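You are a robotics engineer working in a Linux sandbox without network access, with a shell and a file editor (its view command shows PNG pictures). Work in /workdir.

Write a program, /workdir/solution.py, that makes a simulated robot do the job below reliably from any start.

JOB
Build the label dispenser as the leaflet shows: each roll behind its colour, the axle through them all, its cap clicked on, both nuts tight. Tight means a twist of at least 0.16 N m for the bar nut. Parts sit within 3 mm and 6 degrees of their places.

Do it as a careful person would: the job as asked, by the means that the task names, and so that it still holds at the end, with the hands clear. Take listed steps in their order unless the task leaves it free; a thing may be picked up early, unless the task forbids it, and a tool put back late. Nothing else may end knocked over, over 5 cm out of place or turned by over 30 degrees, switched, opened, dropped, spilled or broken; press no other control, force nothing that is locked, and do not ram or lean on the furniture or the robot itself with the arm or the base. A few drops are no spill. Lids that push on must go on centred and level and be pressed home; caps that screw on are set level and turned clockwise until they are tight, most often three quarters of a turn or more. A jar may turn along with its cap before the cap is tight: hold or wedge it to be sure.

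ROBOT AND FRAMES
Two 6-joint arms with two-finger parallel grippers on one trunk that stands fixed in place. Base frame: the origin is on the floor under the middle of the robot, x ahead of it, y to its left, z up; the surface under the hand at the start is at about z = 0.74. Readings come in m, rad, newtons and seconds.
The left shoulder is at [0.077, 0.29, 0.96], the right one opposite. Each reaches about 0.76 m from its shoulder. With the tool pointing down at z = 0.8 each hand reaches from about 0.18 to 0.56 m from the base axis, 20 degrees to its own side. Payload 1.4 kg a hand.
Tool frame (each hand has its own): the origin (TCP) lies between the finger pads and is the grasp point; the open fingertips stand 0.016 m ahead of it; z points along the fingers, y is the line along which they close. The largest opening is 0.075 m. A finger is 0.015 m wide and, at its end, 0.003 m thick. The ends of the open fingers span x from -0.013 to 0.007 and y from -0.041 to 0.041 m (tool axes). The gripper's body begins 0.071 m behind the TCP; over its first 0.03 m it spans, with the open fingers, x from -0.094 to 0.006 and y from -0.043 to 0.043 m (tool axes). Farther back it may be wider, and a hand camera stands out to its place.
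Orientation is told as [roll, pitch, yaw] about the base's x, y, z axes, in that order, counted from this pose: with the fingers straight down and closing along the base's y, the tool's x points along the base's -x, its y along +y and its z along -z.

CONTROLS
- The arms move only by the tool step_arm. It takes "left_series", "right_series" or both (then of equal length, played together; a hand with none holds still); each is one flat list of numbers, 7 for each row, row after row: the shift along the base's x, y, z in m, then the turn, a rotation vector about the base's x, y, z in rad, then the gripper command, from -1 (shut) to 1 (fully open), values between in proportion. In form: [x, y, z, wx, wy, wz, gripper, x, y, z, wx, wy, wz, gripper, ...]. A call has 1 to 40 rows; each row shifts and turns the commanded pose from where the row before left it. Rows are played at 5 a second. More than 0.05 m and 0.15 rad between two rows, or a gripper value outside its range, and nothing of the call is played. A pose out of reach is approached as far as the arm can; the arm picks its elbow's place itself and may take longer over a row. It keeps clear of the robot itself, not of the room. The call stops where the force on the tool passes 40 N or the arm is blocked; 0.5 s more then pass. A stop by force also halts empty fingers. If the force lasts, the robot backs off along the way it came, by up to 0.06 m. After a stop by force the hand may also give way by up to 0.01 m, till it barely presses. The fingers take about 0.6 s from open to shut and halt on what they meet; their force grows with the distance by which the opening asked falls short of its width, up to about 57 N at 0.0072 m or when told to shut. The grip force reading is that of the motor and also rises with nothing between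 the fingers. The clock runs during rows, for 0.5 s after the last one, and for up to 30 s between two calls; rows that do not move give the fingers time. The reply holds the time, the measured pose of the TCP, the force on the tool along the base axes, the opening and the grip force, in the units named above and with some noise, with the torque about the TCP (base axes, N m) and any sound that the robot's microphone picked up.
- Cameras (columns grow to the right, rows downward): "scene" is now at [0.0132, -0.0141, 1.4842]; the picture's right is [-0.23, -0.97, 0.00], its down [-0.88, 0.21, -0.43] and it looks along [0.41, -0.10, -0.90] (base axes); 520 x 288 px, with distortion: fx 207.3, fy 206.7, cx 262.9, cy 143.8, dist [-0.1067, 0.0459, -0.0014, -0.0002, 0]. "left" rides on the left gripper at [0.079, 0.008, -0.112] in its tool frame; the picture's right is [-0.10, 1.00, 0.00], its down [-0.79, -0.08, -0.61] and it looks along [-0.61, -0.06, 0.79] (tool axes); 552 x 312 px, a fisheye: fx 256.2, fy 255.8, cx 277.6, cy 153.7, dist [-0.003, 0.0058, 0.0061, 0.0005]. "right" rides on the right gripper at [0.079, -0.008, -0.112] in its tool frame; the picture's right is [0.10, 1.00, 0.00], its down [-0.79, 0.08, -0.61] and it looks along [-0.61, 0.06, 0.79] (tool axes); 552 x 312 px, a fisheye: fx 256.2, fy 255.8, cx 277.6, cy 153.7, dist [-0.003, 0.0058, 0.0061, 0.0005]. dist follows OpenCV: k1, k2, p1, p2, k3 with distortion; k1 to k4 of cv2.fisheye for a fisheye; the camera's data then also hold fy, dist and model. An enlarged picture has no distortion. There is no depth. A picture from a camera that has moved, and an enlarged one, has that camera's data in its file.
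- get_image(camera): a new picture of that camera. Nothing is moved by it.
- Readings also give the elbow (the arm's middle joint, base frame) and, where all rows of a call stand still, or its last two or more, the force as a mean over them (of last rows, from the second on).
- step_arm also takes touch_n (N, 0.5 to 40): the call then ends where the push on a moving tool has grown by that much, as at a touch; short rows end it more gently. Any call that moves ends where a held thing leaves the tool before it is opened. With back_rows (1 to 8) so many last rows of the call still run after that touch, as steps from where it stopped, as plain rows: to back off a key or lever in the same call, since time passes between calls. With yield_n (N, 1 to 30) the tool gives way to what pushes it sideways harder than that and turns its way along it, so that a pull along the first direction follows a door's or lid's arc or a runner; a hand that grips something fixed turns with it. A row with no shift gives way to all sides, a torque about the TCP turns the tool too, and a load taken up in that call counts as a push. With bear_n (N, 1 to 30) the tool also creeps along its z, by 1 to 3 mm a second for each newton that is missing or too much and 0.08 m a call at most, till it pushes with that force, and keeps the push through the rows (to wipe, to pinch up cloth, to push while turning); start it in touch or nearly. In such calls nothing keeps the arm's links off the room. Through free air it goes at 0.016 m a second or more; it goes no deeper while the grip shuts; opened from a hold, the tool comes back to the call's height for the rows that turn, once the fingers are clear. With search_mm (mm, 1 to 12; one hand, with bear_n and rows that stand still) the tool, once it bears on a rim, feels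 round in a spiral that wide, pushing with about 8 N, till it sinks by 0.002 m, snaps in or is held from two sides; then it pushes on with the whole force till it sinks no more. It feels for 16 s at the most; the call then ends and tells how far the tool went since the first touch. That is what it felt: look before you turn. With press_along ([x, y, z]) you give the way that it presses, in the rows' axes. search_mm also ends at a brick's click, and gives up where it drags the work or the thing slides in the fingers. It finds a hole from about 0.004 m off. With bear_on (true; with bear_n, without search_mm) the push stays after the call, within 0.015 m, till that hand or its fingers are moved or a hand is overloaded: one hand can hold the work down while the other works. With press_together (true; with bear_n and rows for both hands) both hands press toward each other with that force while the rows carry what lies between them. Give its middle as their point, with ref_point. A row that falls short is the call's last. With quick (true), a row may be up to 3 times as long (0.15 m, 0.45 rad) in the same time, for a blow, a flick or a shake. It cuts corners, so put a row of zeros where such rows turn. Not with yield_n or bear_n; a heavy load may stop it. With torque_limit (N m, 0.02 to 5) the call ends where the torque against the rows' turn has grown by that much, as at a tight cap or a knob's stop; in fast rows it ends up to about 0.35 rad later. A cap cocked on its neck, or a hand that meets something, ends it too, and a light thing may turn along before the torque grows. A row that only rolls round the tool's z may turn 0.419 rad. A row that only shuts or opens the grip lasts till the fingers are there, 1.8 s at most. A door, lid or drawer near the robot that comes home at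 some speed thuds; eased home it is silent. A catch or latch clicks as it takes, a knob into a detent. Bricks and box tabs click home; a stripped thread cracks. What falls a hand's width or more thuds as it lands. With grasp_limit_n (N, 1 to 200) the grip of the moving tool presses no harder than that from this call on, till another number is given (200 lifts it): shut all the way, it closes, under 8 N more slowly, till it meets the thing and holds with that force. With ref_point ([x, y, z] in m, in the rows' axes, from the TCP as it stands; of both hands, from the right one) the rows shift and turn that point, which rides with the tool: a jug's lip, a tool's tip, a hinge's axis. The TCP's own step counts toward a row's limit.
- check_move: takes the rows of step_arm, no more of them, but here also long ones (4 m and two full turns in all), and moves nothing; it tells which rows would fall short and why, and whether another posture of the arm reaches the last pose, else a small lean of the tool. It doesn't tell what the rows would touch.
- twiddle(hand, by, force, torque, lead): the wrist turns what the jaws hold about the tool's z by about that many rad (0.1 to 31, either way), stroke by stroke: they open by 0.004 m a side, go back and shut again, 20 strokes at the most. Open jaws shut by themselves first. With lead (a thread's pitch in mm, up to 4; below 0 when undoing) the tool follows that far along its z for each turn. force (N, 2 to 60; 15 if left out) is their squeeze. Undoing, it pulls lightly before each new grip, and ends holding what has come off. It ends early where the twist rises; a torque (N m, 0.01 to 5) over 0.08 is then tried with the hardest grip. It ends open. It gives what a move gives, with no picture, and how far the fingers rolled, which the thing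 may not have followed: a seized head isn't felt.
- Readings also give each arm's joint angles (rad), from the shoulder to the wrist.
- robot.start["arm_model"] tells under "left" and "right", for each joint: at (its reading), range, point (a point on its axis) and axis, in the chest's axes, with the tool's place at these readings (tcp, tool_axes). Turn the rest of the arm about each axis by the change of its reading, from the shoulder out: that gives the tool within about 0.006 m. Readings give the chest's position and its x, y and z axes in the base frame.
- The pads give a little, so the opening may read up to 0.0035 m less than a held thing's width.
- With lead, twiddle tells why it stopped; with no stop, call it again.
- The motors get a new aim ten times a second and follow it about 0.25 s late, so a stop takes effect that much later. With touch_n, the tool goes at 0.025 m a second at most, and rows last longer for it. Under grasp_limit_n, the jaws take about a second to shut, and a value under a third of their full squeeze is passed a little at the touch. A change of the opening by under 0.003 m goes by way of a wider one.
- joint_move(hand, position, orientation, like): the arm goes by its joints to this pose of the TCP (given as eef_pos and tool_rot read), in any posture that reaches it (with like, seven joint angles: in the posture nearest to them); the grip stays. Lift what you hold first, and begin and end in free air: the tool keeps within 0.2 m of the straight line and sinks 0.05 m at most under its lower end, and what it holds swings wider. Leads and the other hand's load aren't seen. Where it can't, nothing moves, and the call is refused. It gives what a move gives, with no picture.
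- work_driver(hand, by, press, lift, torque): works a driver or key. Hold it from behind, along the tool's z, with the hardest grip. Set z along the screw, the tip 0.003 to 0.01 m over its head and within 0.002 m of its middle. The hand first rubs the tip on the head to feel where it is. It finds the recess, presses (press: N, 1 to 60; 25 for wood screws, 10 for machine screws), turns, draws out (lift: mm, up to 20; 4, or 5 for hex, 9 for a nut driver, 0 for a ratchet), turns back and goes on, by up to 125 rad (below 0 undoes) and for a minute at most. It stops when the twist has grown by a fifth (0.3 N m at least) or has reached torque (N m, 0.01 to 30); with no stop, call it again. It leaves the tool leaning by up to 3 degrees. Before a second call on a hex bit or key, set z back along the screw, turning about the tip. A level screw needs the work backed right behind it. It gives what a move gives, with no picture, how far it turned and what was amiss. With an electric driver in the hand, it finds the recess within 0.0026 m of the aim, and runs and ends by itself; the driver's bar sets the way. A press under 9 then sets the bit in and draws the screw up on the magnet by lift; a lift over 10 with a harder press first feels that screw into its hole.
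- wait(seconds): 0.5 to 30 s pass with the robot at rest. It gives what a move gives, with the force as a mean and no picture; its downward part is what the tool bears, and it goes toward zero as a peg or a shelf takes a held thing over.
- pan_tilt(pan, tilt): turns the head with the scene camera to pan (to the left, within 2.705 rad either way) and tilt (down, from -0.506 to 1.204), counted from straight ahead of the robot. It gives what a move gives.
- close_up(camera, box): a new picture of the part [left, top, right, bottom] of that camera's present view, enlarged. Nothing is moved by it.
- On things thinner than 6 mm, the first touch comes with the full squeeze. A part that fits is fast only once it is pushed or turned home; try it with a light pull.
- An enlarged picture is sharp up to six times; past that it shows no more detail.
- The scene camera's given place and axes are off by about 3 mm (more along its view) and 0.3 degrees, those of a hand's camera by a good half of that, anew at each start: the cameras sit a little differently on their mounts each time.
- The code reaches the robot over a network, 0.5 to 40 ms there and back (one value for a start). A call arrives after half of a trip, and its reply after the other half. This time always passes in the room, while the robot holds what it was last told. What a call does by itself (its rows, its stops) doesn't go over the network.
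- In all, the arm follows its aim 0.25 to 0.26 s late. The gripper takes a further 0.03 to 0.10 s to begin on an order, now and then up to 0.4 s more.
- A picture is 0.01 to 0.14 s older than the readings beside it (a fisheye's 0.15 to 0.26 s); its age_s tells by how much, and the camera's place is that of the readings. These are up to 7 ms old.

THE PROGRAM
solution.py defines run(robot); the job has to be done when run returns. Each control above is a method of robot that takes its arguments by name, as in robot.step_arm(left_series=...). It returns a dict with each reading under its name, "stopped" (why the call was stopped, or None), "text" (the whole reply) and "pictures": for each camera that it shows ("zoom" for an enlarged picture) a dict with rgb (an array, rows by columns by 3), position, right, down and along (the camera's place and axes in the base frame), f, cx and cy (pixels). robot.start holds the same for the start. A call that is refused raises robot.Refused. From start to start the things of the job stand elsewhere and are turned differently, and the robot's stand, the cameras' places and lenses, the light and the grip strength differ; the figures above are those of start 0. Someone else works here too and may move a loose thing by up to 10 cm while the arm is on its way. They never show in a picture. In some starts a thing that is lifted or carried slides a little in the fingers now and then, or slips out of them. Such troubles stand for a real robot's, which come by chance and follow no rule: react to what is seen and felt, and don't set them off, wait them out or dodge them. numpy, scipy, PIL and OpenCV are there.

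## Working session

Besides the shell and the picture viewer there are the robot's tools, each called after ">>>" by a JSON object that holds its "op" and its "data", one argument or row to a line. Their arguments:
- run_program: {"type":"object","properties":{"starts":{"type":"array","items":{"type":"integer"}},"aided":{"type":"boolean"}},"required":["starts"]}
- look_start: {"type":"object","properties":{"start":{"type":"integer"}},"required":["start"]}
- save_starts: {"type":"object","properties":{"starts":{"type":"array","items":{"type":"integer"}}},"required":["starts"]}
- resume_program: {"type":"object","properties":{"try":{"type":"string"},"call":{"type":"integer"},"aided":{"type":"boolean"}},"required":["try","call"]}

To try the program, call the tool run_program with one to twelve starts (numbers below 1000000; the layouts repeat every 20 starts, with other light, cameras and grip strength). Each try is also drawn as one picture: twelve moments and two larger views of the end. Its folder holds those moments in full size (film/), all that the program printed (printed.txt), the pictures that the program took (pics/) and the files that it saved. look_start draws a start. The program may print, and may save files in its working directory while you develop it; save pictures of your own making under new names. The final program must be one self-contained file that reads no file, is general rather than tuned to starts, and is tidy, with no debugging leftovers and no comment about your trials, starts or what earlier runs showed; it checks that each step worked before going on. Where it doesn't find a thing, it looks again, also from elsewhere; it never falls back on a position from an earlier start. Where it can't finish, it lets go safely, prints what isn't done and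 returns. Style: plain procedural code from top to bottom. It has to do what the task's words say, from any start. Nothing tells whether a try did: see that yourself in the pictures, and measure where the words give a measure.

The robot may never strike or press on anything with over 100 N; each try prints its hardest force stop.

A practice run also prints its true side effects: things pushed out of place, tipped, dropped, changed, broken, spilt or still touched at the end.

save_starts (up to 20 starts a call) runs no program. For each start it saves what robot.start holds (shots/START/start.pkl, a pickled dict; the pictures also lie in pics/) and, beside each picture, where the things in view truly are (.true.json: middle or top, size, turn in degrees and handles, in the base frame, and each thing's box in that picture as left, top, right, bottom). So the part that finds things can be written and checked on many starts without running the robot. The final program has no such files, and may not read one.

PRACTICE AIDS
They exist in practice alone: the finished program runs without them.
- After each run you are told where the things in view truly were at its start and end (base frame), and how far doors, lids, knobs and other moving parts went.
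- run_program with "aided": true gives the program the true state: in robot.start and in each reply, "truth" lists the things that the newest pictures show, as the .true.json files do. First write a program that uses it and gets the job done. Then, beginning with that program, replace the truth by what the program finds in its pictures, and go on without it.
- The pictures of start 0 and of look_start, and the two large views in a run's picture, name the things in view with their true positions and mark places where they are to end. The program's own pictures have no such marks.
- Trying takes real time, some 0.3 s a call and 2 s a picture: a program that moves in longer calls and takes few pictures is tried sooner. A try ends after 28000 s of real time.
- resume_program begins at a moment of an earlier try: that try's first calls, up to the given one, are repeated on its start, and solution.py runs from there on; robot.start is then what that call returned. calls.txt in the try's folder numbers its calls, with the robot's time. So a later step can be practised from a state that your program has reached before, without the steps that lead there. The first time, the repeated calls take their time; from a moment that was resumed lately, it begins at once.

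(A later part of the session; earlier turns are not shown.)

```bash
cd /workdir && cat src/d_vision.py src/e_motion.py src/f_search.py
```

```text
# ---------------------------------------------------------------- pictures and outlines

DIRECTIONS = 8


def lens_pixels(camera, points):
    """Where points appear in a camera's whole picture."""
    lens = ROBOT["lenses"][camera]
    x, y, z = apply(inverse(where(camera + " camera")), points).T
    radius = np.hypot(x, y) + 1e-9
    if lens["model"] == "fisheye":
        bent = np.arctan2(radius, z)
    else:
        slope = np.minimum(radius / np.maximum(z, 1e-3), 1.6)
        bent = slope * (1 + lens["dist"][0] * slope ** 2 + lens["dist"][1] * slope ** 4)
    return np.c_[x, y] * (lens["f"] * bent / radius)[:, None] + (lens["cx"], lens["cy"])


def prepare(camera, picture):
    """A view: the picture, with the nearest edge pixel of each direction for every pixel."""
    image = cv2.GaussianBlur(np.log(picture["rgb"].astype(np.float32) + 30), (0, 0), 0.8)
    gradients = [cv2.Sobel(image, cv2.CV_32F, *order) * 250 for order in ((1, 0), (0, 1))]
    channel = np.hypot(*gradients).argmax(2)[..., None]
    across, down = [np.take_along_axis(gradient, channel, 2)[..., 0] for gradient in gradients]
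    edges = cv2.Canny(across.astype(np.int16), down.astype(np.int16), 35, 70, L2gradient=True) > 0
    direction = np.arctan2(down, across) * DIRECTIONS / np.pi
    nearest = np.full((DIRECTIONS, *edges.shape, 2), -999, np.int16)
    for index in range(DIRECTIONS):
        mask = edges & (np.abs((direction - index + DIRECTIONS / 2) % DIRECTIONS - DIRECTIONS / 2) < 0.9)
        if mask.any():
            labels = cv2.distanceTransformWithLabels(np.uint8(~mask), cv2.DIST_L2, 5,
                                                     labelType=cv2.DIST_LABEL_PIXEL)[1]
            nearest[index] = np.argwhere(mask)[:, ::-1].astype(np.int16)[labels - 1]
    return {"camera": camera + " camera", "rgb": picture["rgb"], "image": image, "nearest": nearest,
            "f": picture["f"], "centre": np.array([picture["cx"], picture["cy"]]),
            "size": np.array(edges.shape[::-1])}


def pixel_box(camera, points, margin):
    """The corners of the part of a camera's picture that covers the points and a margin round them."""
    points = np.reshape(points, (-1, 1, 3)) + box(*[(-margin, margin)] * 3)
    pixels = lens_pixels(camera, points.reshape(-1, 3))
    size = np.array(ROBOT["lenses"][camera]["rgb"].shape[1::-1])
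    low = np.clip(pixels.min(0), 0, size - 40)
    return low, np.clip(pixels.max(0), low + 40, size)


def enlarge(camera, low, high):
    reply = ROBOT["robot"].close_up(camera=camera, box=[int(value) for value in (*low, *high)])
    picture = reply["pictures"]["zoom"]
    if camera in HANDS:
        ARMS[camera]["read"] = camera_pose(picture) @ inverse(FRAMES[camera + " camera"]["local"])
    return picture


def look(camera, points, margin=0.01):
    """An enlarged view that covers the points, with a margin in metres round them."""
    return prepare(camera, enlarge(camera, *pixel_box(camera, points, margin)))


def stitch(pictures, points):
    """One view of the points, put together from enlarged pictures of the scene camera."""
    focus = 850.0
    seen = apply(inverse(where("scene camera")), points)
    pixels = focus * np.clip(seen[:, :2] / seen[:, 2:], -1.3, 1.3)
    size = np.ptp(pixels, axis=0).astype(int)
    total, weight = np.zeros((size[1], size[0], 3)), np.full((size[1], size[0], 1), 1e-6)
    for picture in pictures:
        scale = focus / picture["f"]
        shift = -pixels.min(0) - scale * np.array([picture["cx"], picture["cy"]])
        warp = np.c_[scale * np.eye(2), shift]
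        share = np.outer(*map(np.bartlett, picture["rgb"].shape[:2]))
        share = cv2.warpAffine(share, warp, size)[..., None]
        total += share * cv2.warpAffine(picture["rgb"], warp, size, flags=cv2.INTER_CUBIC)
        weight += share
    centre = -pixels.min(0)
    return prepare("scene", {"rgb": np.uint8(total / weight), "f": focus, "cx": centre[0], "cy": centre[1]})


def overview(points):
    """A sharp view of a wide area from the scene camera."""
    low, high = pixel_box("scene", points, 0)
    tile = np.minimum((140, 78), high - low)
    starts = [np.linspace(first, last, int(np.ceil((last - first) / (0.8 * length))) + 1)
              for first, last, length in zip(low, high - tile, tile)]
    return stitch([enlarge("scene", start, start + tile) for start in itertools.product(*starts)], points)


def project(view, points):
    """Pixels of points that are given in the camera's axes."""
    return view["centre"] + view["f"] * points[..., :2] / np.maximum(points[..., 2:], 1e-3)


def inside(view, pixels, border=3):
    return ((pixels > border) & (pixels < view["size"] - 1 - border)).all(-1)


def behind(planes, eye, points, grow):
    """Which points a convex solid, grown by a margin, hides from the eye."""
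    start = planes[:, :3] @ eye + planes[:, 3] - grow
    fall = start - (points @ planes[:, :3].T + planes[:, 3] - grow)
    crossing = start / np.where(np.abs(fall) < 1e-12, 1e-12, fall)
    enter = np.where(fall >= 0, crossing, 0).max(1, initial=0)
    return enter < np.where(fall < 0, crossing, 1).min(1, initial=1)


def behind_arm(hand, eye, points):
    """Which points the links of an arm hide from the eye."""
    joints = chain(hand, ARMS[hand]["angles"])[2]
    links = [np.linspace(joints[k], joints[k + 1], count) for k, count in ((1, 8), (2, 8), (3, 3))]
    centres, rays = np.vstack(links) - eye, points - eye
    along = np.clip(rays @ centres.T / (rays ** 2).sum(1)[:, None], 0, 1)
    return (np.linalg.norm(along[..., None] * rays[:, None] - centres, axis=2) < 0.045).any(1)


def all_poses(mean):
    """The pose of every frame."""
    poses = {name: frame(name, mean)[0] for name in ("room", *HANDS)}
    while len(poses) < len(FRAMES) + 3:
        for name, entry in FRAMES.items():
            if name not in poses and entry["parent"] in poses:
                error = mean[entry["states"]]
                poses[name] = poses[entry["parent"]] @ entry["local"] @ pose(error[:3], turn(error[3:]))
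    return poses


def unhidden(camera, points, poses, own=None):
    """Which points a camera sees past the parts, hands and arms."""
    eye = poses[camera][:3, 3]
    hidden = np.zeros(len(points), bool)
    for name, entry in FRAMES.items():
        if name not in poses or entry["lost"] and name != own:
            continue
        into = inverse(poses[name])
        local_eye, local_points = apply(into, eye), apply(into, points)
        for planes in SHAPES[entry["kind"]]["planes"]:
            hidden |= behind(planes, local_eye, local_points, -0.0002 if name == own else 0.0003)
    if camera == "scene camera" and "left" in poses:
        hidden |= behind_arm("left", eye, points) | behind_arm("right", eye, points)
    return ~hidden


def outline(name, eye):
    """A part's edges and the outlines of its round faces, for an eye given in the part's axes."""
    model = SHAPES[FRAMES[name]["kind"]]
    edges = [model["edges"]]
    for matrix, radius, start, end in model["rounds"]:
        x, y, _ = apply(inverse(matrix), eye)
        if np.hypot(x, y) > 1.5 * radius:
            for side in (-1, 1):
                angle = np.arctan2(y, x) + side * np.arccos(radius / np.hypot(x, y))
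                ends = [(radius * np.cos(angle), radius * np.sin(angle), z) for z in (start, end)]
                edges.append(placed(matrix, polyline(ends, 0.002 if end - start < 0.05 else 0.003)))
    return np.vstack(edges)


def inner_twins(edges, pixels, normals):
    """Which samples lie just inside another edge, too near it to be told apart in the picture."""
    outward = normals * np.sign(((pixels - pixels.sum(0) / max(len(pixels), 1)) * normals).sum(1))[:, None]
    ahead = outward @ pixels.T - (outward * pixels).sum(1)[:, None]
    first, second = np.nonzero((ahead > 0) & (ahead < 3) & (np.abs(edges[:, 3:] @ edges[:, 3:].T) > 0.995))
    apart = edges[second, :3] - edges[first, :3]
    along = np.abs((apart * edges[first, 3:]).sum(1))
    twins = (along < 0.0025) & (np.linalg.norm(apart, axis=1) > along + 0.0015)
    return np.isin(np.arange(len(edges)), first[twins])


def visible_edges(view, name, poses):
    """Point, pixel and normal in the picture of each edge sample that a view should show."""
    camera, part = poses[view["camera"]], poses[name]
    edges = placed(part, outline(name, apply(inverse(part), camera[:3, 3])))
    seen = placed(inverse(camera), edges)
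    pixels = project(view, seen[:, :3])
    along = project(view, seen[:, :3] + 1e-4 * seen[:, 3:]) - pixels
    keep = inside(view, pixels) & (seen[:, 2] > 0.03)
    keep &= np.linalg.norm(along, axis=1) * seen[:, 2] > 2e-5 * view["f"]
    keep[keep] = unhidden(view["camera"], edges[keep, :3], poses, name)
    normals = unit(along[:, ::-1] * (-1, 1) + 1e-12)
    keep[keep] = ~inner_twins(edges[keep], pixels[keep], normals[keep])
    return edges[keep, :3], pixels[keep], normals[keep]


def expected_edges(view, name, poses):
    """Pixel, normal and the pixel's change with the part's twist, for each visible edge sample."""
    points, pixels, normals = visible_edges(view, name, poses)
    camera = poses[view["camera"]]
    seen = apply(inverse(camera), points)
    slopes = camera[:3, :2].T - (seen[:, :2] / seen[:, 2:])[..., None] * camera[:3, 2]
    slopes *= (view["f"] / seen[:, 2])[:, None, None]
    change = np.concatenate([slopes, np.cross(points[:, None], slopes)], axis=2)
    return pixels, normals, change


def nearest_edges(view, pixels, normals):
    """For pixels of any shape (..., samples, 2): the way to the nearest edge of the same direction."""
    index = np.round(np.arctan2(normals[:, 1], normals[:, 0]) * DIRECTIONS / np.pi).astype(int)
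    column, row = np.moveaxis(np.clip(np.round(pixels), 0, view["size"] - 1).astype(int), -1, 0)
    return view["nearest"][index % DIRECTIONS, row, column] - pixels


def fine_edges(view, pixels, normals, reach):
    """The distance along each normal to the edge there, to a fraction of a pixel, or NaN."""
    steps = np.arange(-reach - 1.5, reach + 1.6, 0.5)
    profile = 0
    for aside in (-1.5, 0, 1.5):
        grid = (pixels + aside * normals[:, ::-1] * (-1, 1))[:, None] + steps[:, None] * normals[:, None]
        profile = profile + cv2.remap(view["image"], grid.astype(np.float32), None, cv2.INTER_LINEAR,
                                      borderMode=cv2.BORDER_REPLICATE) / 3
    profile = np.exp(0.5 * profile)
    contrast = np.linalg.norm(profile[:, 4:] - profile[:, :-4], axis=2)
    before, middle, after, steps = contrast[:, :-2], contrast[:, 1:-1], contrast[:, 2:], steps[3:-3]
    peaks = (middle >= before) & (middle > after) & (middle > 0.35)
    best = np.argmax(peaks * np.sqrt(middle) * np.exp(-(steps / reach) ** 2), axis=1)
    before, middle, after = [values[np.arange(len(best)), best] for values in (before, middle, after)]
    offsets = steps[best] + 0.25 * (before - after) / np.minimum(before - 2 * middle + after, -1e-6)
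    return np.where(peaks.any(1), offsets, np.nan)


def search_outline(views, expected, changes):
    """Tries many poses from the prior, slides each onto the nearest edges, and returns the best."""
    every = [slice(None, None, 1 + len(pixels) // 160) for pixels, _, _ in expected]
    size = changes[0].shape[2]
    spread = max(np.sqrt(np.mean(np.square(change).sum((1, 2)))) for change in changes if len(change))
    guesses = ROBOT["random"].normal(size=(int(np.clip(spread * 12, 30, 300)), size)) * 1.2
    guesses[0] = 0
    for width in np.geomspace(np.clip(spread / 2, 2, 10), 1.2, 9):
        information, pull, score = np.eye(size), -guesses, -0.3 * np.square(guesses).sum(1)
        for view, (pixels, normals, _), change, some in zip(views, expected, changes, every):
            pixels, normals, change = pixels[some], normals[some], change[some]
            ways = nearest_edges(view, pixels + np.einsum("nij,gj->gni", change, guesses), normals)
            weights = 1 / (1 + np.square(ways).sum(2) / width ** 2) ** 2
            slopes = np.einsum("ni,nij->nj", normals, change)
            information = information + (weights[..., None] * slopes).transpose(0, 2, 1) @ slopes / width ** 2
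            pull = pull + (weights * (ways * normals).sum(2)) @ slopes / width ** 2
            score = score + np.sqrt(weights).sum(1)
        best = guesses[np.argmax(score)]
        guesses = guesses + np.linalg.solve(information, pull[..., None])[..., 0]
    return best


def fit(name, views, least=0.5):
    """Fits a part's outline to the views and updates the filter; tells whether the part was found."""
    mean, cov = BELIEF["mean"], BELIEF["cov"]
    relative = np.vstack([frame(name, mean)[1] - frame(view["camera"], mean)[1] for view in views])
    variances, axes = np.linalg.eigh(relative @ cov @ relative.T)
    axes = axes[:, variances > 1e-12] / np.sqrt(variances[variances > 1e-12])
    gain = cov @ relative.T @ axes
    motions = (relative @ gain).reshape(len(views), 6, -1)
    guess = np.zeros(gain.shape[1])
    for reach in (None, 4, 2.5, 2):
        poses = all_poses(mean + gain @ guess)
        expected = [expected_edges(view, name, poses) for view in views]
        changes = [change @ motion for (_, _, change), motion in zip(expected, motions)]
        if sum(map(len, changes)) < 15:
            return False
        if reach is None:
            guess = search_outline(views, expected, changes)
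            continue
        offsets, slopes, weights = [], [], []
        for view, (pixels, normals, _), change in zip(views, expected, changes):
            if len(pixels):
                offsets.append(fine_edges(view, pixels, normals, reach))
                slopes.append(np.einsum("ni,nij->nj", normals, change))
                weights.append(np.full(len(pixels), min(1.0, 60 / len(pixels))))
        offsets, slopes, weights = np.concatenate(offsets), np.vstack(slopes), np.concatenate(weights)
        found, offsets = ~np.isnan(offsets), np.nan_to_num(offsets)
        step = np.zeros_like(guess)
        for _ in range(4):
            trust = weights * found / (1 + np.square((offsets - slopes @ step) / (0.3 * reach)))
            information = np.eye(len(guess)) + (slopes.T * trust) @ slopes
            step = np.linalg.solve(information, slopes.T @ (trust * offsets) - guess)
        guess = guess + step
    share = np.mean(found & (np.abs(offsets - slopes @ step) < 1.0))
    FRAMES[name]["match"] = {"share": share, "count": len(found), "surprise": np.linalg.norm(guess)}
    if share < least or np.linalg.norm(guess) > 7:
        return False
    BELIEF["mean"] = mean + gain @ guess
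    BELIEF["cov"] = cov - gain @ (np.eye(len(guess)) - np.linalg.inv(information)) @ gain.T
    return True


def corners_of(name):
    return apply(where(name), np.vstack(SHAPES[FRAMES[name]["kind"]]["corners"]))




# ---------------------------------------------------------------- moving the arms

def rows_for(hand, steps):
    grip = 2 * ARMS[hand]["opening"] / MAX_OPENING - 1
    return {hand + "_series": [float(value) for step in steps for value in (*step, grip)]}


def check_hands():
    """Raises if a part has left the fingers."""
    for hand, arm in ARMS.items():
        if arm["holds"] and arm["gap"] < arm["width"] - 0.003:
            name = arm["holds"]
            release(hand, "room")
            FRAMES[name]["lost"] = True
            raise Trouble(f"the {name} slipped out of the {hand} hand")


def play(hand, steps, settle=1, **options):
    """Plays rows of shift and turn; tells whether a limit given in the options ended them."""
    steps = list(steps) + [np.zeros(6)] * settle
    for first in range(0, len(steps), 40):
        reply = ROBOT["robot"].step_arm(**rows_for(hand, steps[first:first + 40]), **options)
        note_readings(reply)
        check_hands()
        if reply["stopped"] and not options:
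            raise Trouble(f"the {hand} hand was stopped: {reply['stopped']}")
        if reply["stopped"]:
            return True
    return False


def equal_steps(change, step=0.02):
    count = int(max(np.linalg.norm(change[:3]) / step, np.linalg.norm(change[3:]) / (4 * step))) + 1
    return [change / count] * count


def shift_hand(hand, shift, step=0.01, **options):
    return play(hand, equal_steps(np.r_[shift, 0, 0, 0], step), **options)


def move(hand, goal, step=0.01, **options):
    """Takes the tool to a true pose on a straight line, turning the way that the joints allow."""
    arm = ARMS[hand]
    reading, angles, room = reading_for(hand, goal)
    if room < 0:
        raise Trouble(f"the {hand} hand does not reach its goal")
    change = difference(reading, arm["read"])
    if np.linalg.norm(change[3:]) < 1.5:
        return play(hand, equal_steps(change, step), **options)
    middle = pose(arm["read"][:3, 3] + change[:3] / 2, chain(hand, (angles + arm["angles"]) / 2)[0][:3, :3])
    halves = difference(middle, arm["read"]), difference(reading, middle)
    return play(hand, equal_steps(halves[0], step) + equal_steps(halves[1], step), **options)


def nudge(hand, goal, step=0.005):
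    """Shifts the command by what the tool still lacks of a true pose."""
    play(hand, equal_steps(difference(goal, where(hand)), step))


def follow(hand, goals, **options):
    """Takes the tool along true poses that lie close together, from the first one, where it is."""
    readings = [reading_for(hand, goal)[0] for goal in goals]
    return play(hand, [difference(after, before) for before, after in itertools.pairwise(readings)], **options)


def set_opening(hand, opening, **options):
    ARMS[hand]["opening"] = min(opening, MAX_OPENING)
    play(hand, [], settle=2, **options)


def grasp(hand, name, width, force=200):
    """Shuts the fingers on a part of this width."""
    set_opening(hand, 0, grasp_limit_n=force)
    if not width - 0.0035 < ARMS[hand]["gap"] < width + 0.0025:
        raise Trouble(f"the {name} is not between the fingers")
    attach(name, hand, [0.001] * 3 + [0.02] * 3)
    ARMS[hand].update(holds=name, width=ARMS[hand]["gap"])


def release(hand, parent):
    attach(ARMS[hand]["holds"], parent, [0.001] * 3 + [0.02] * 3)
    ARMS[hand]["holds"] = None


def let_go(hand, clearance=0.012):
    release(hand, "base")
    set_opening(hand, ARMS[hand]["width"] + clearance)


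# ---------------------------------------------------------------- finding the parts

def colours(view, name):
    """Hue in degrees, saturation and brightness of the pixels that a part should cover."""
    pixels = project(view, apply(inverse(where(view["camera"])), corners_of(name)))
    mask = np.zeros(view["rgb"].shape[:2], np.uint8)
    cv2.fillConvexPoly(mask, cv2.convexHull(pixels.astype(np.int32)), 1)
    return hsv(view["rgb"][cv2.erode(mask, None) > 0])


def hsv(samples):
    samples = np.vstack([samples, np.zeros(3)]).astype(np.float32)
    return cv2.cvtColor(samples[None] / 255, cv2.COLOR_RGB2HSV)[0].T


def main_hue(hue, saturation, brightness):
    """The hue of the most vivid pixels."""
    total = np.sum((saturation ** 2 * brightness) ** 3 * np.exp(1j * np.radians(hue)))
    return np.angle(total, deg=True) % 360


def hue_gap(first, second):
    return np.abs((first - second + 180) % 360 - 180)


def colour_fits(view, name):
    """Whether the pixels under a part have the colour of its kind."""
    hue, saturation, brightness = colours(view, name)
    kind = FRAMES[name]["kind"]
    if kind == "cap":
        return np.mean((hue_gap(hue, 187) < 20) & (saturation > 0.4)) > 0.5
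    if kind == "nut":
        return np.mean((hue_gap(hue, 40) < 20) & (saturation > 0.6)) > 0.4
    if kind == "roll":
        like = hue_gap(hue, FRAMES[name].get("hue", main_hue(hue, saturation, brightness))) < 12
        return np.mean(like & (saturation > 0.45)) > 0.3
    return kind == "axle" or np.median(saturation) < 0.45


def outline_scores(view, name, rotation, places, tolerance):
    """For many places of a part, how much of its outline has an edge within the tolerance."""
    camera = where(view["camera"])
    distance = np.linalg.norm(places.mean(0) - camera[:3, 3])
    cells = np.round(places[:, :2] / (distance / 5)) @ (1, 1000)
    scores = np.zeros(len(places))
    for cell in np.unique(cells):
        middle = places[cells == cell].mean(0)
        points, _, normals = visible_edges(view, name, {view["camera"]: camera, name: pose(middle, rotation)})
        if len(points) > 20:
            some = ROBOT["random"].permutation(len(points))[:80]
            pixels = project(view, apply(inverse(camera), places[cells == cell, None] + points[some] - middle))
            misses = np.square(nearest_edges(view, pixels, normals[some])).sum(2)
            scores[cells == cell] = np.mean(1 / (1 + misses / (tolerance * view["f"] / distance) ** 2), axis=1)
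    return scores


def sightings(view, name, area, rests, step):
    """The likeliest poses of a part in an area (xs, ys), given the (height, rotation) it may rest in."""
    grid = np.stack(np.meshgrid(*[np.arange(*limits, step) for limits in area]), -1)
    found = []
    for height, rotation in rests:
        places = np.c_[grid.reshape(-1, 2), np.full(grid[..., 0].size, height)]
        scores = outline_scores(view, name, rotation, places, 0.7 * step).reshape(grid.shape[:2])
        peaks = np.flatnonzero(scores == cv2.dilate(scores, np.ones((7, 7))))
        found += [(scores.flat[k], pose(places[k], rotation)) for k in peaks if scores.flat[k] > 0.3]
    return [place for _, place in sorted(found, key=lambda entry: -entry[0])]


def is_taken(name, point):
    """Whether a point lies in a part that is already known."""
    for other, entry in FRAMES.items():
        if other != name and not entry["lost"] and entry["parent"] not in HANDS:
            local = apply(inverse(where(other)), point)
            if any((planes @ (*local, 1)).max() < 0.006 for planes in SHAPES[entry["kind"]]["planes"]):
                return True
    return False


def confirm(view, name, candidates, spread, least):
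    """Fits a part at the first of the candidate poses that has its colour and its outline."""
    tries = 0
    for candidate in candidates[:60]:
        set_frame(name, "room", candidate, spread)
        if not is_taken(name, candidate[:3, 3]) and colour_fits(view, name):
            tries += 1
            if fit(name, [view], least):
                return True
        if tries > 8:
            break
    FRAMES[name]["lost"] = True
    return False
```

```bash
cd /workdir && cat src/g_planning.py src/h_handling.py
```

```text
# ---------------------------------------------------------------- choosing grips

TRAVEL_HEIGHT = 0.075   # of the lowest carried point, over the base's top
CLEARANCE = 0.016       # by which the fingers open wider than a part
PARK = {"left": pose((0.25, 0.48, 0.97), downward()), "right": pose((0.25, -0.48, 0.97), downward())}
OTHER = {"left": "right", "right": "left"}


def spins(axis, count):
    return [pose(rotation=turn(2 * np.pi * index / count * axis)) for index in range(count)]


def tip_at(point, rotation):
    """The tool pose that has the middle of the fingertips at a point."""
    return pose(point - rotation @ (FINGER_TIP * Z), rotation)


SYMMETRIES = {"bar": spins(Z, 2), "plate": spins(Z, 2), "nut": spins(Z, 24), "cap": spins(Z, 24),
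              "axle": spins(Y, 24), "roll": spins(Y, 24)}

# Turns of a part that the closing fingers bring about or put right by themselves.
LEEWAY = {"bar": [pose(rotation=turn(angle * Y)) for angle in (-0.2, -0.1, 0, 0.1, 0.2)]}

# Ways to grip: the cost, the tool's pose in the part's axes and the width between the fingers.
GRIPS = {
    "bar": [(10 * abs(y), tip_at((0, y, 0.005 * abs(pitch) - 0.003), downward(np.pi / 2, pitch)), 0.016)
            for y in (0, -0.03, 0.03) for pitch in (0, -0.3, 0.3, -0.6, 0.5)],
    "plate": [(0, pose((0, 0, 0.016), downward(0, pitch)), 2 * PLATE_HALF) for pitch in np.arange(-4, 3) * 0.2],
    "roll": [(abs(pitch + 0.3), side @ tip_at((0, -0.0065 - 0.018 * pitch, -0.009), downward(np.pi / 2, pitch)),
              2 * ROLL_RADIUS) for side in spins(Z, 2) for pitch in (-0.15, -0.3, -0.45, -0.6)],
    "nut": [(0, tip_at((0, 0, 0.0064), downward(0, pitch)), 0.024) for pitch in (0, -0.25, -0.5)],
    "cap": [(0, tip_at((-0.006 * pitch, 0, 0.005 * abs(pitch) - 0.007), downward(0, pitch)), 0.024)
            for pitch in (0, -0.4, -0.75, 0.6)],
    "axle": [(0, pose((0, -0.04, 0.007), downward(yaw, pitch)), 0.01)
             for yaw in (-np.pi / 2, np.pi / 2) for pitch in (-0.7, -0.5, -0.25, 0, 0.25)]}


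def hand_solids(hand, tool, opening):
    """Kind and pose of the fingers, body and camera of a hand, with the margin that each needs."""
    fingers = [(f"finger {side}", tool @ pose(side * opening / 2 * Y), 0.001) for side in (-1, 1)]
    return fingers + [("hand", tool, 0.008), ("camera", tool @ FRAMES[hand + " camera"]["local"], 0.008)]


def pokes(kind, other_kind, relative, margin):
    """Whether a point of one shape, posed on another shape, lies in that one."""
    points = apply(relative, SHAPES[kind]["points"])
    return any(((points @ planes[:, :3].T + planes[:, 3]).max(1) < margin).any()
               for planes in SHAPES[other_kind]["planes"])


def collides(hand, tool, opening, name):
    """Whether a hand would touch the table or anything but the named part, at a pose or just over it."""
    poses = all_poses(BELIEF["mean"])
    table = poses["base"][2, 3] - BASE_HEIGHT
    things = [(entry["kind"], poses[other]) for other, entry in FRAMES.items()
              if other != name and entry["kind"] in OBSTACLES and not entry["lost"]]
    for lift in (0, 0.015, 0.035):
        for kind, place, margin in hand_solids(hand, shifted(tool, lift * Z), opening):
            points = apply(place, SHAPES[kind]["points"])
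            if points[:, 2].min() < table + (0.023 if kind in ("hand", "camera") else margin):
                return True
            for other_kind, other_place in things:
                relative = inverse(other_place) @ place
                if pokes(kind, other_kind, relative, margin) or pokes(other_kind, kind, inverse(relative), margin):
                    return True
    return False


def room_for(hand, goal):
    """The least room that a joint has left, at a pose and over it."""
    room = reading_for(hand, goal)[2]
    return room if room < 0 else min(room, reading_for(hand, shifted(goal, 0.09 * Z))[2])


def easiest(hand, options, is_free=lambda goal: True):
    """Of (cost, tool pose, choice), the cost and choice of one that is cheap and well within reach."""
    best = np.inf, None
    for cost, goal, choice in sorted(options, key=lambda option: option[0]):
        if cost >= best[0]:
            break
        room = room_for(hand, goal)
        cost += 3 * max(0.45 - room, 0)
        if room > 0.1 and cost < best[0] and is_free(goal):
            best = cost, choice
    return best


def hold_at(hand, name, places, grip, opening, like, onward=0.0):
    """The cost and the best of the equivalent poses of a part, for a grip of a hand."""
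    def is_free(tool):
        pushed = shifted(tool, onward * where("base")[:3, 1])
        return not collides(hand, tool, opening, name) and (not onward or room_for(hand, pushed) > 0.1)

    options = []
    for place, symmetry in itertools.product(places, SYMMETRIES[FRAMES[name]["kind"]]):
        tool = place @ symmetry @ grip
        tilt = angle_between(tool[:3, 2], -Z)
        if tilt < 1.2:
            swing = np.linalg.norm(difference(tool, like)[3:])
            options.append((tilt ** 2 + 0.2 * swing, tool, place @ symmetry))
    return easiest(hand, options, is_free)


def plan_carry(name, start, end, grips, hands=HANDS, onward=0.0):
    """The best way for one hand to take a part from one pose to another, and onward along the slots."""
    best = {"cost": np.inf}
    starts = [start @ leeway for leeway in LEEWAY.get(FRAMES[name]["kind"], [pose()])]
    for hand, (cost, grip, width) in itertools.product(hands, grips):
        more, first = hold_at(hand, name, starts, grip, width + CLEARANCE / 2, PARK[hand])
        if cost + more < best["cost"]:
            rest, last = hold_at(hand, name, [end], grip, width, first @ grip, onward)
            if cost + more + rest < best["cost"]:
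                best = {"cost": cost + more + rest, "hand": hand, "grip": grip, "width": width,
                        "start": first, "end": last}
    return best


def plan_route(name, seat, relays, grips, hands, onward):
    """The best way to a seat of the base, or to a relay where the part can be gripped anew."""
    base = where("base")
    best = plan_carry(name, where(name), base @ seat, grips, hands, onward)
    least = best["cost"]
    for relay in relays:
        if least < 2.5:
            break
        rest = plan_carry(name, base @ relay, base @ seat, grips, hands, onward)["cost"]
        if rest + 1 < least:
            first = plan_carry(name, where(name), base @ relay, GRIPS[FRAMES[name]["kind"]])
            if first["cost"] + rest + 1 < least:
                best, least = {**first, "relay": True}, first["cost"] + rest + 1
    if least == np.inf:
        raise Trouble(f"no hand can take the {name} to its place")
    return best


# ---------------------------------------------------------------- travelling and looking

def hang(hand, rotation):
    """How far the hand, with what it holds, reaches below its tool point when turned this way."""
    names = [name for name, entry in FRAMES.items() if entry["parent"] == hand]
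    points = apply(inverse(where(hand)), np.vstack([corners_of(name) for name in names]))
    return -(points @ rotation[2]).min()


def lifted(hand, goal):
    """The pose over a goal in which the hand clears everything on the table."""
    height = where("base")[2, 3] + TRAVEL_HEIGHT + hang(hand, goal[:3, :3])
    return shifted(goal, max(height - goal[2, 3], 0) * Z)


def rise(hand):
    height = lifted(hand, where(hand))[2, 3] - where(hand)[2, 3]
    if height > 0.005:
        shift_hand(hand, height * Z, 0.015)


def travel(hand, goal):
    """Takes the hand up and across to the travelling height over a goal, the other one out of the way."""
    other = OTHER[hand]
    rise(hand)
    way = np.linspace(where(hand)[:3, 3], lifted(hand, goal)[:3, 3], 10)
    if not ARMS[other]["holds"] and np.linalg.norm(way - where(other)[:3, 3], axis=1).min() < 0.24:
        rise(other)
        move(other, PARK[other], 0.035)
    move(hand, lifted(hand, goal), 0.025 if ARMS[hand]["holds"] else 0.035)


def viewpoint(hand, target, distance, heading, slope):
    """A pose within reach from which the hand's camera sees a point, about in the direction given."""
    mount, options = FRAMES[hand + " camera"]["local"], []
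    for swing, steeper in itertools.product(np.arange(-5, 6) * 0.3, (0, -0.25, 0.25)):
        direction = turn((heading + swing) * Z) @ turn((slope + steeper) * Y) @ X
        for yaw, aside in itertools.product(np.arange(-4, 5) * 0.4, (0, -0.5, 0.5)):
            sight = downward(yaw) @ mount[:3, :3] @ (aside, -0.28, 1)
            lean = shortest_turn(sight, direction)
            rotation = turn(lean) @ downward(yaw)
            goal = pose(target - distance * direction - rotation @ mount[:3, 3], rotation)
            options.append((abs(swing) + abs(steeper) + 0.5 * abs(aside) + 0.7 * lean @ lean, goal, goal))
    goal = easiest(hand, options)[1]
    if goal is None:
        raise Trouble(f"the {hand} camera cannot be brought into place")
    return lifted(hand, goal)


def observe(camera, *names, near=None, margin=0.012):
    """Takes one enlarged picture and fits parts to it; tells whether the first of them was found."""
    view = look(camera, corners_of(names[0]) if near is None else near, margin)
    return [fit(name, [view]) for name in names][0]


def calibrate(hand):
    """Finds the arm's errors by looking at the base, and the camera's by looking at the fingers."""
    for heading, distance in ((0, 0.29), (1.2, 0.24), (-1.2, 0.24)):
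        travel(hand, viewpoint(hand, where("base")[:3, 3], distance, heading, 1.1))
        if not observe(hand, "base"):
            raise Trouble(f"the {hand} camera does not find the base")
    tips = apply(where(hand), box((0,), (-0.045, 0.045), (-0.03, 0.016)))
    observe(hand, hand + " finger -1", hand + " finger 1", near=tips, margin=0.004)


def watch(hand):
    """Brings an idle hand's camera to its own side of the base, to look along the row of slots."""
    goal = viewpoint(hand, apply(where("base"), 0.04 * Z), 0.43, 1.5 if hand == "right" else -1.5, 0.45)
    if np.linalg.norm(difference(goal, where(hand))[:3]) > 0.02:
        ARMS[hand]["opening"] = MAX_OPENING
        travel(hand, goal)
        observe(hand, "base", margin=0.005)


def steer(hand, goal, check, tolerance, tries=4):
    """Looks and corrects till the tool is at the pose that goal() gives; returns the miss."""
    for attempt in range(tries + 1):
        check()
        error = difference(goal(), where(hand))
        miss = max(np.linalg.norm(error[:2]), abs(error[2]) / 2, 0.04 * np.linalg.norm(error[3:]))
        if miss < tolerance or attempt == tries:
            return miss
        nudge(hand, goal())


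# ---------------------------------------------------------------- picking and placing

def pick(name, plan):
    """Grips a part as planned and lifts it."""
    hand = plan["hand"]
    symmetry = inverse(where(name)) @ plan["start"]

    def over(height):
        return shifted(where(name) @ symmetry @ plan["grip"], height * Z)

    def check():
        if not observe(hand, name):
            FRAMES[name]["lost"] = True
            raise Trouble(f"the {name} is not where it was")

    ARMS[hand]["opening"] = min(plan["width"] + CLEARANCE, MAX_OPENING)
    travel(hand, over(0))
    loosen(name, [0.002, 0.002, 0.0005, 0.01, 0.01, 0.03])
    check()
    move(hand, over(0.03), 0.02)
    steer(hand, lambda: over(0.03), check, 0.003)
    nudge(hand, over(0), 0.01)
    steer(hand, lambda: over(0), lambda: observe(hand, name), 0.0015, 2)
    set_frame(name, "room", where(name) @ symmetry, np.zeros(6))
    grasp(hand, name, plan["width"])
    rise(hand)


def tool_for(hand, seat, height=0.0):
    """The tool pose that puts the held part at a height over a seat on the base."""
    return where("base") @ shifted(seat, height * Z) @ where(hand, ARMS[hand]["holds"])


def allow_slide(hand, shift):
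    """Allows for the held part having slid and turned between the pads."""
    name = ARMS[hand]["holds"]
    across, closing, along, point = where(hand, name)[:3].T
    modes = shift * np.array([np.r_[across, 0, 0, 0], np.r_[along, 0, 0, 0],
                              40 * np.r_[np.cross(point, closing), closing]])
    BELIEF["cov"][np.ix_(FRAMES[name]["states"], FRAMES[name]["states"])] += modes.T @ modes


def check_hold(hand, seat, thorough=False):
    """Finds the seat and the held part anew; in doubt, with the cameras of both hands."""
    name = ARMS[hand]["holds"]
    around = apply(where("base"), seat[:3, 3] * (1, 1, 0) + box((-0.07, 0.045), (-0.05, 0.05), (0,)))
    view = look(hand, np.vstack([around, corners_of(name)]), 0.003)
    fit("base", [view])
    if thorough or not fit(name, [view], 0.65):
        allow_slide(hand, 0.003)
        if not fit(name, [view, look(OTHER[hand], corners_of(name), 0.015)]):
            raise Trouble(f"the {name} is not seen between the fingers")


def height_over(name, seat):
    return where(name, "base")[2, 3] - seat[2, 3]


def feel_along(hand, direction, distance, give, step=0.004):
    """Moves till the hand lags its command by the give; tells the lag, or 0 if the way was free."""
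    start, lag = ARMS[hand]["read"][:3, 3], 0.0
    while lag < give:
        before = ARMS[hand]["read"][:3, 3]
        if (before - start) @ direction > distance - 0.001:
            return 0.0
        length = min(step, distance - (before - start) @ direction + 0.002)
        shift_hand(hand, length * direction, 0.003)
        lag = max(0.0, 0.9 * lag + length - (ARMS[hand]["read"][:3, 3] - before) @ direction)
    return lag


def place(hand, seat, entry):
    """Sets the held part on a seat of the base, steering it in from the height of the entry."""
    name = ARMS[hand]["holds"]
    travel(hand, tool_for(hand, seat))
    watch(OTHER[hand])
    for aside in (0, 0, 0.001, -0.001):
        aim = shifted(seat, aside * Y)
        check_hold(hand, seat, thorough=True)
        move(hand, tool_for(hand, aim, entry + 0.007), 0.02)
        steer(hand, lambda: tool_for(hand, aim, entry + 0.003), lambda: check_hold(hand, seat), 0.0008, 3)
        lag = 0.0
        if entry > 0.03:
            lag = feel_along(hand, -Z, entry - 0.02, 0.0055, 0.006)
            if not lag:
                steer(hand, lambda: tool_for(hand, aim, 0.02), lambda: check_hold(hand, seat), 0.0015, 1)
        lag = lag or feel_along(hand, -Z, height_over(name, seat) + 0.006, 0.0055)
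        check_hold(hand, seat)
        if height_over(name, seat) < 0.004:
            shift_hand(hand, max(lag - 0.002, 0) * Z)
            return
        shift_hand(hand, (entry + 0.025 - height_over(name, seat) + lag) * Z)
    raise Trouble(f"the {name} does not go into its seat")
```

```bash
cd /workdir && cat src/j_assembly.py src/dev.py; echo ------; cat exp9.py; echo ------; cat exp10.py
```

```text
# ---------------------------------------------------------------- the steps of the leaflet

BAR_TOP = WASHER_HEIGHT + BAR_HEIGHT
BAR_SEAT = pose((STUD_X, 0, BAR_TOP - BAR_HEIGHT / 2))
STUDS = {"left": pose((STUD_X, STUD_Y, BAR_TOP)), "right": pose((STUD_X, -STUD_Y, BAR_TOP))}
SLOTS = [pose((0, index * SLOT_PITCH, AXLE_HEIGHT)) for index in range(3, -4, -1)]
CRADLES = [shifted(slot, -SLOT_PITCH / 2 * Y) for slot in SLOTS[:-1]]
AXLE_SEAT = shifted(SLOTS[-1], (AXLE_HALF - KNOB_LENGTH - PLATE_HALF) * Y)
ENTRY = {"bar": STUD_HEIGHT - WASHER_HEIGHT, "nut": 0.003, "plate": SLOT_DEPTH, "cap": 0.002,
         "roll": PLATE_RADIUS + ROLL_RADIUS}
NUT_START = 0.0065   # height over the bar at which a nut rests on the stud's thread
NUT_GRIP_FORCE, NUT_TORQUE = 42, 0.22


def free(seats):
    """The seats that no part takes up."""
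    places = [where(name, "base")[:3, 3] for name, entry in FRAMES.items()
              if entry["kind"] in ("plate", "roll", "nut", "cap") and not entry["lost"]]
    return [seat for seat in seats if np.linalg.norm(np.array(places) - seat[:3, 3], axis=1).min() > 0.012]


def leave(hand):
    """Lets the held part go, lifts the hand and looks where the part has come to rest."""
    name = ARMS[hand]["holds"]
    let_go(hand)
    rise(hand)
    view = look(hand, corners_of(name), 0.04)
    fit("base", [view])
    if not fit(name, [view]):
        FRAMES[name]["lost"] = True
        raise Trouble(f"the {name} is not where it was put")


def fetch(name, seat, relays=(), grips=None, hands=HANDS, onward=0.0):
    """Picks a part up with a grip that suits its seat; tells the hand and the seat as it is to be taken."""
    kind = FRAMES[name]["kind"]
    for _ in range(3):
        plan = plan_route(name, seat, free(relays), grips or GRIPS[kind], hands, onward)
        pick(name, plan)
        end = inverse(where("base")) @ plan["end"]
        if "relay" not in plan:
            return plan["hand"], end
        place(plan["hand"], end, ENTRY[kind])
        leave(plan["hand"])
    raise Trouble(f"the {name} gets no nearer to its place")


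def sits(name, seat, tolerance=0.003):
    """Whether a part is at a seat, with its axis the right way."""
    now, axis = where(name, "base"), 2 if FRAMES[name]["kind"] in ("nut", "cap") else 1
    along = abs(now[:3, axis] @ seat[:3, axis]) > np.cos(np.radians(6))
    return not FRAMES[name]["lost"] and along and np.linalg.norm(now[:3, 3] - seat[:3, 3]) < tolerance


def put_in(name, seat, relays=()):
    """Sets the bar, a plate or a roll in its place."""
    hand, end = fetch(name, seat, relays)
    place(hand, end, ENTRY[FRAMES[name]["kind"]])
    leave(hand)
    if not sits(name, seat, 0.004):
        raise Trouble(f"the {name} does not sit right")
    set_frame(name, "base", end, [0.0005, 0.001, 0.0005, 0.02, 0.005, 0.01])


def screw_on(name, hand):
    """Sets a nut on the stud of a hand's side and turns it clockwise, stroke by stroke, till it is tight."""
    stud, grip = STUDS[hand], GRIPS["nut"][0][1]

    def tool(yaw, height):
        return where("base") @ stud @ pose(height * Z, turn(yaw * Z)) @ grip

    def check():
        view = look(hand, apply(where("base"), stud[:3, 3]), 0.06)
        fit("base", [view])
        if not fit(name, [view]):
            FRAMES[name]["lost"] = True
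            raise Trouble(f"the {name} has left its stud")

    yaws = [yaw for yaw in np.arange(3, -3, -0.13) if reading_for(hand, tool(yaw, 0))[2] > 0.2]
    if len(yaws) < 8:
        raise Trouble(f"the {hand} hand cannot turn the {name}")
    relays = [shifted(stud, (y - stud[1, 3]) * Y) for y in (0, 0.04, -0.04, 0.08, -0.08)]
    fetch(name, shifted(stud, NUT_START * Z), relays, GRIPS["nut"][:1], [hand])
    place(hand, stud @ pose(NUT_START * Z, turn(yaws[2] * Z)), ENTRY["nut"])
    height, stroke = NUT_START, np.array(yaws[2:])
    release(hand, "base")
    for _ in range(30):
        heights = height + (stroke - stroke[0]) / (2 * np.pi) * NUT_PITCH
        stopped = follow(hand, map(tool, stroke, heights), torque_limit=NUT_TORQUE, grasp_limit_n=NUT_GRIP_FORCE)
        twist = ROBOT["last"][hand + "_moment"][2]
        set_opening(hand, 0.036)
        set_frame(name, "base", shifted(stud, heights[-1] * Z), [0.0003, 0.0003, 0.001, 0.02, 0.02, 0.001])
        check()
        height = height_over(name, stud)
        log("STROKE", stopped, twist, height, pm(inverse(stud) @ where(name, "base")))
        if stopped and height < 0.0015:
            rise(hand)
            return
        stroke = np.array(yaws)
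        now = np.argmin([np.linalg.norm(difference(tool(yaw, height), where(hand))[3:]) for yaw in yaws])
        nudge(hand, tool(yaws[now], height))
        follow(hand, [tool(yaw, height) for yaw in yaws[now::-1]])
        steer(hand, lambda: tool(yaws[0], height), check, 0.001, 2)
        set_opening(hand, 0, grasp_limit_n=NUT_GRIP_FORCE)
    raise Trouble(f"the {name} does not get tight")


def check_axle():
    """Finds the held axle's front half and the base in the scene camera and the left one."""
    base = where("base")
    points = np.vstack([apply(base, box((BASE_FRONT, BASE_BACK), (-BASE_HALF, -0.09), (0,))),
                        apply(where("axle"), [(0, -0.03, 0), (0, AXLE_HALF, 0)])])
    views = [look(camera, points) for camera in ("scene", "left")]
    for view in views:
        fit("base", [view])
    allow_slide("right", 0.001)
    if not fit("axle", views):
        raise Trouble("the axle is not seen between the fingers")


def start_axle():
    """Feeds the axle in from the right, as far as the hand that holds its shaft can go."""
    before = shifted(SLOTS[-1], -(AXLE_HALF + 0.008) * Y)
    seat = fetch("axle", before, hands=["right"], onward=0.135)[1]
    travel("right", tool_for("right", seat))
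    travel("left", viewpoint("left", apply(where("base"), (0, -0.15, AXLE_HEIGHT)), 0.33, -0.5, 0.5))
    observe("left", "base")
    move("right", tool_for("right", shifted(seat, -0.008 * Y), 0.004), 0.02)
    steer("right", lambda: tool_for("right", seat), check_axle, 0.001)
    lag = feel_along("right", where("base")[:3, 1], 0.135, 0.01, 0.008)
    log("AXLE", lag, pm(where("axle", "base")))
    let_go("right")
    rise("right")


def push_knob():
    """Pushes the axle home with the shut fingers of the right hand, and leaves them on its knob."""
    grip = tip_at((0, -AXLE_HALF - 0.012, -0.005), downward(0, 0, 0.15))
    start = where("base") @ pose((0, where("axle", "base")[1, 3], AXLE_HEIGHT))
    onward = AXLE_SEAT[1, 3] - where("axle", "base")[1, 3] + 0.006
    start = hold_at("right", "axle", [start], grip, 0, PARK["right"], onward)[1]
    if start is None:
        raise Trouble("the right hand does not reach the axle's knob")
    ARMS["right"]["opening"] = 0
    travel("right", start @ grip)
    move("right", start @ grip, 0.015)
    nudge("right", start @ grip)
    lag = feel_along("right", where("base")[:3, 1], onward + 0.015, 0.008, 0.006)
    set_frame("axle", "base", AXLE_SEAT, [0.0005, 0.004, 0.0005, 0.003, 0, 0.003])
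    log("KNOB", lag, pm(where("right", "base")))
# ---- development hooks
import time as _time, pickle as _pickle, os as _os
np.set_printoptions(precision=2, suppress=True, linewidth=200)
_LOG = open('log.txt', 'w')
_T0 = _time.time()
_N = {'calls': 0, 'fit': 0}
def log(*a):
    print(*a, file=_LOG, flush=True)
def mm(v):
    v = np.asarray(v, float)
    return np.r_[v[:3] * 1e3, np.degrees(v[3:])].round(2)
def pm(T):
    return mm(difference(T, pose()))
class _Counted:
    def __init__(s, robot): s._r = robot; s.start = robot.start; s.Refused = robot.Refused
    def __getattr__(s, k):
        f = getattr(s._r, k)
        def g(**kw):
            r = f(**kw); _N['calls'] += 1
            if 'truth' in r: ROBOT['truth'] = r['truth']
            if k not in ('close_up', 'get_image'):
                h = kw.get('hand') or ('left' if 'left_series' in kw else 'right')
                extra = [l for l in r['text'].split('\n') if not l.startswith(('t:', 'left_', 'right_', 'chest', 'head pan', 'left joints', 'right joints'))]
                n = len(kw.get(h + '_series', [])) // 7
                tot = np.reshape(kw.get(h + '_series', [0] * 7), (-1, 7)).sum(0)
                log(f"#{_N['calls']} t={r.get('t')} {k} {h} n={n} d={mm(tot[:6])}", {a: b for a, b in kw.items() if 'series' not in a and a != 'hand'} or '', 'p', r.get(h + '_eef_pos'), 'F', r.get(h + '_wrist_force'), 'M', r.get(h + '_moment'), 'gap', r.get(h + '_finger_gap'), ' | '.join(extra))
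            return r
        return g
_set_up = set_up
def set_up(robot):
    _set_up(_Counted(robot))
_fit = fit
def overlay(view, name, poses, col, im):
    px = expected_edges(view, name, poses)[0]
    for u, v in px: cv2.circle(im, (int(u * 16), int(v * 16)), 14, col, -1, cv2.LINE_AA, 4)
    return im
def fit(name, views, *a, **k):
    before = all_poses(BELIEF['mean']); FRAMES[name].pop('match', None); t0 = _time.time()
    ok = _fit(name, views, *a, **k)
    after = all_poses(BELIEF['mean']); _N['fit'] += 1
    m = FRAMES[name].get('match', {})
    c = views[0]['camera']
    d = difference(before[c] @ inverse(after[c]) @ after[name], before[name])
    log(f"   fit{_N['fit']} {name} {[v['camera'][0] for v in views]} {'ok' if ok else 'FAIL'}", ' '.join(f'{b:.3g}' for b in m.values()), 'moved', mm(d).round(1))
    _os.makedirs('fits', exist_ok=True)
    for i, v in enumerate(views):
        im = np.ascontiguousarray(v['rgb'][..., ::-1])
        overlay(v, name, after, (0, 255, 0) if ok else (0, 0, 255), im)
        cv2.imwrite(f"fits/{_N['fit']:04d}_{i}.jpg", im)
    return ok
def snap(tag):
    ROBOT['ncalls'] = _N['calls']
    _pickle.dump(({k: v for k, v in ROBOT.items() if k != 'robot'}, ARMS, FRAMES, BELIEF), open(f'snap_{tag}.pkl', 'wb'))
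    log('SNAP', tag, 'call', _N['calls'], 'wall', round(_time.time() - _T0), 'cpu', round(_time.process_time()))
def restore(robot, path):
    a, b, c, d = _pickle.load(open(path, 'rb'))
    for t, v in ((ROBOT, a), (ARMS, b), (FRAMES, c), (BELIEF, d)):
        t.clear(); t.update(v)
    ROBOT['robot'] = _Counted(robot)
    for e in FRAMES.values(): e.setdefault('lost', False)
    _N['calls'] = ROBOT.get('ncalls', 0)
def truth_parts(robot):
    T = robot.start['truth']
    bar = [t for t in T if t['name'] == 'guide bar'][0]['centre']
    O = np.array([bar[0] - 0.137, bar[1], 0.771])
    set_frame('base', 'room', pose(O), [0.003, 0.003, 0.003, 1e-4, 1e-4, 0.01], 'base')
    n = 0
    for t in sorted(T, key=lambda t: t['centre'][1]):
        c = np.array(t['centre']) - O; s = [0.002, 0.002, 0.001, 0.01, 0.01, 0.01]
        if t['name'] in ('divider', 'end plate'):
            n += 1; set_frame(f'plate {n}', 'base', pose(c + 0.008 * Z), s, 'plate'); FRAMES[f'plate {n}']['dark'] = t['name'] == 'end plate'
        elif 'roll' in t['name']: set_frame(t['name'].split()[0] + ' roll', 'base', pose(c), s, 'roll')
        else:
            k = {'axle': 'axle', 'guide bar': 'bar', 'axle cap': 'cap'}[t['name']]; set_frame(k, 'base', pose(c), s, k)


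KEEP = []
def keepv(tag, v):
    KEEP.append((tag, {k: v[k] for k in ('rgb', 'f', 'centre', 'camera')}, all_poses(BELIEF['mean']), {h: ARMS[h]['gap'] for h in HANDS}))
    _pickle.dump(KEEP, open('keep.pkl', 'wb'))


_nudge = nudge
def nudge(hand, goal, *a, **k):
    return _nudge(hand, goal, *a, **k)
def _wrap(fn):
    def g(*a, **k):
        t = _time.time()
        def sh(x): return pm(x) if isinstance(x, np.ndarray) and x.shape == (4, 4) else x if isinstance(x, (str, float, int)) else '.'
        log('>>', fn.__name__, *[sh(x) for x in a])
        r = fn(*a, **k)
        if fn.__name__ == 'plan_route': log('   plan', r['hand'], round(r['cost'], 2), 'relay' in r, 'from', pm(r['start'] @ r['grip'] @ pose(rotation=TOOL_DOWN)), 'to', pm(r['end'] @ r['grip'] @ pose(rotation=TOOL_DOWN)), round(_time.time() - t, 1))
        if fn.__name__ in ('feel_along', 'steer'): log('  ', fn.__name__, '->', round(r * 1e3, 2))
        return r
    return g
for _f in ('plan_route', 'pick', 'place', 'feel_along', 'steer', 'leave', 'put_in', 'screw_on', 'watch'):
    if _f in globals(): globals()[_f] = _wrap(globals()[_f])
_check_hold = check_hold
def check_hold(hand, seat, *a, **k):
    _check_hold(hand, seat, *a, **k)
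    log('      at', mm(difference(where(ARMS[hand]['holds'], 'base'), seat)))
_sits = sits
def sits(name, seat, *a):
    r = _sits(name, seat, *a); log('   sits', name, r, mm(difference(where(name, 'base'), seat))); return r
------


def run(robot):
    restore(robot,'/workdir/runs/010_start3/snap_cal.pkl'); _N['calls']=28
    set_frame('leaflet','base',pose(),np.zeros(6),'leaflet')
    for n,p in(('nut 1',(0.1168,0.2747,-0.022)),('nut 2',(0.1092,0.327,-0.022))):
        set_frame(n,'room',where('base')@pose(p),[0.003,0.003,0.002,0.02,0.02,0.001],'nut')
    put_in('bar',BAR_SEAT); snap('bar')
    screw_on('nut 1','left'); snap('nut1')
    screw_on('nut 2','right'); snap('nut2')
    for name,k in(('plate 2',6),('plate 5',0),('plate 1',5),('plate 3',4),('plate 4',3),('plate 6',2),('plate 7',1)):
        put_in(name,SLOTS[k],SLOTS); snap(name.replace(' ',''))
    for i,c in enumerate('red orange yellow green blue purple'.split()):
        put_in(c+' roll',CRADLES[i],CRADLES); snap(c)
------


def run(robot):
    restore(robot,'/workdir/runs/018_start3/snap_red.pkl')
    order=(('plate 2',6),('plate 5',0),('plate 1',5),('plate 3',4),('plate 4',3),('plate 6',2),('plate 7',1))
    for name,k in order: set_frame(name,'base',SLOTS[k],[0.0005,0.001,0.003,0.02,0.005,0.01])
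    v=look('right',corners_of('base'),0); keepv('side',v); fit('base',[v])
    for name,k in order: fit(name,[v]); sits(name,SLOTS[k])
    for name,k in order: set_frame(name,'base',SLOTS[k],[0.0005,0.001,0.0005,0.02,0.005,0.01])
    for i,c in list(enumerate('red orange yellow green blue purple'.split()))[1:]:
        put_in(c+' roll',CRADLES[i],CRADLES); snap(c)
    start_axle(); snap('half')
    push_knob(); snap('knob')
    keepv('end',look('scene',corners_of('base'),0.01)); keepv('end',look('left',corners_of('base'),0.01)); keepv('end',look('right',corners_of('base'),0.01))
```

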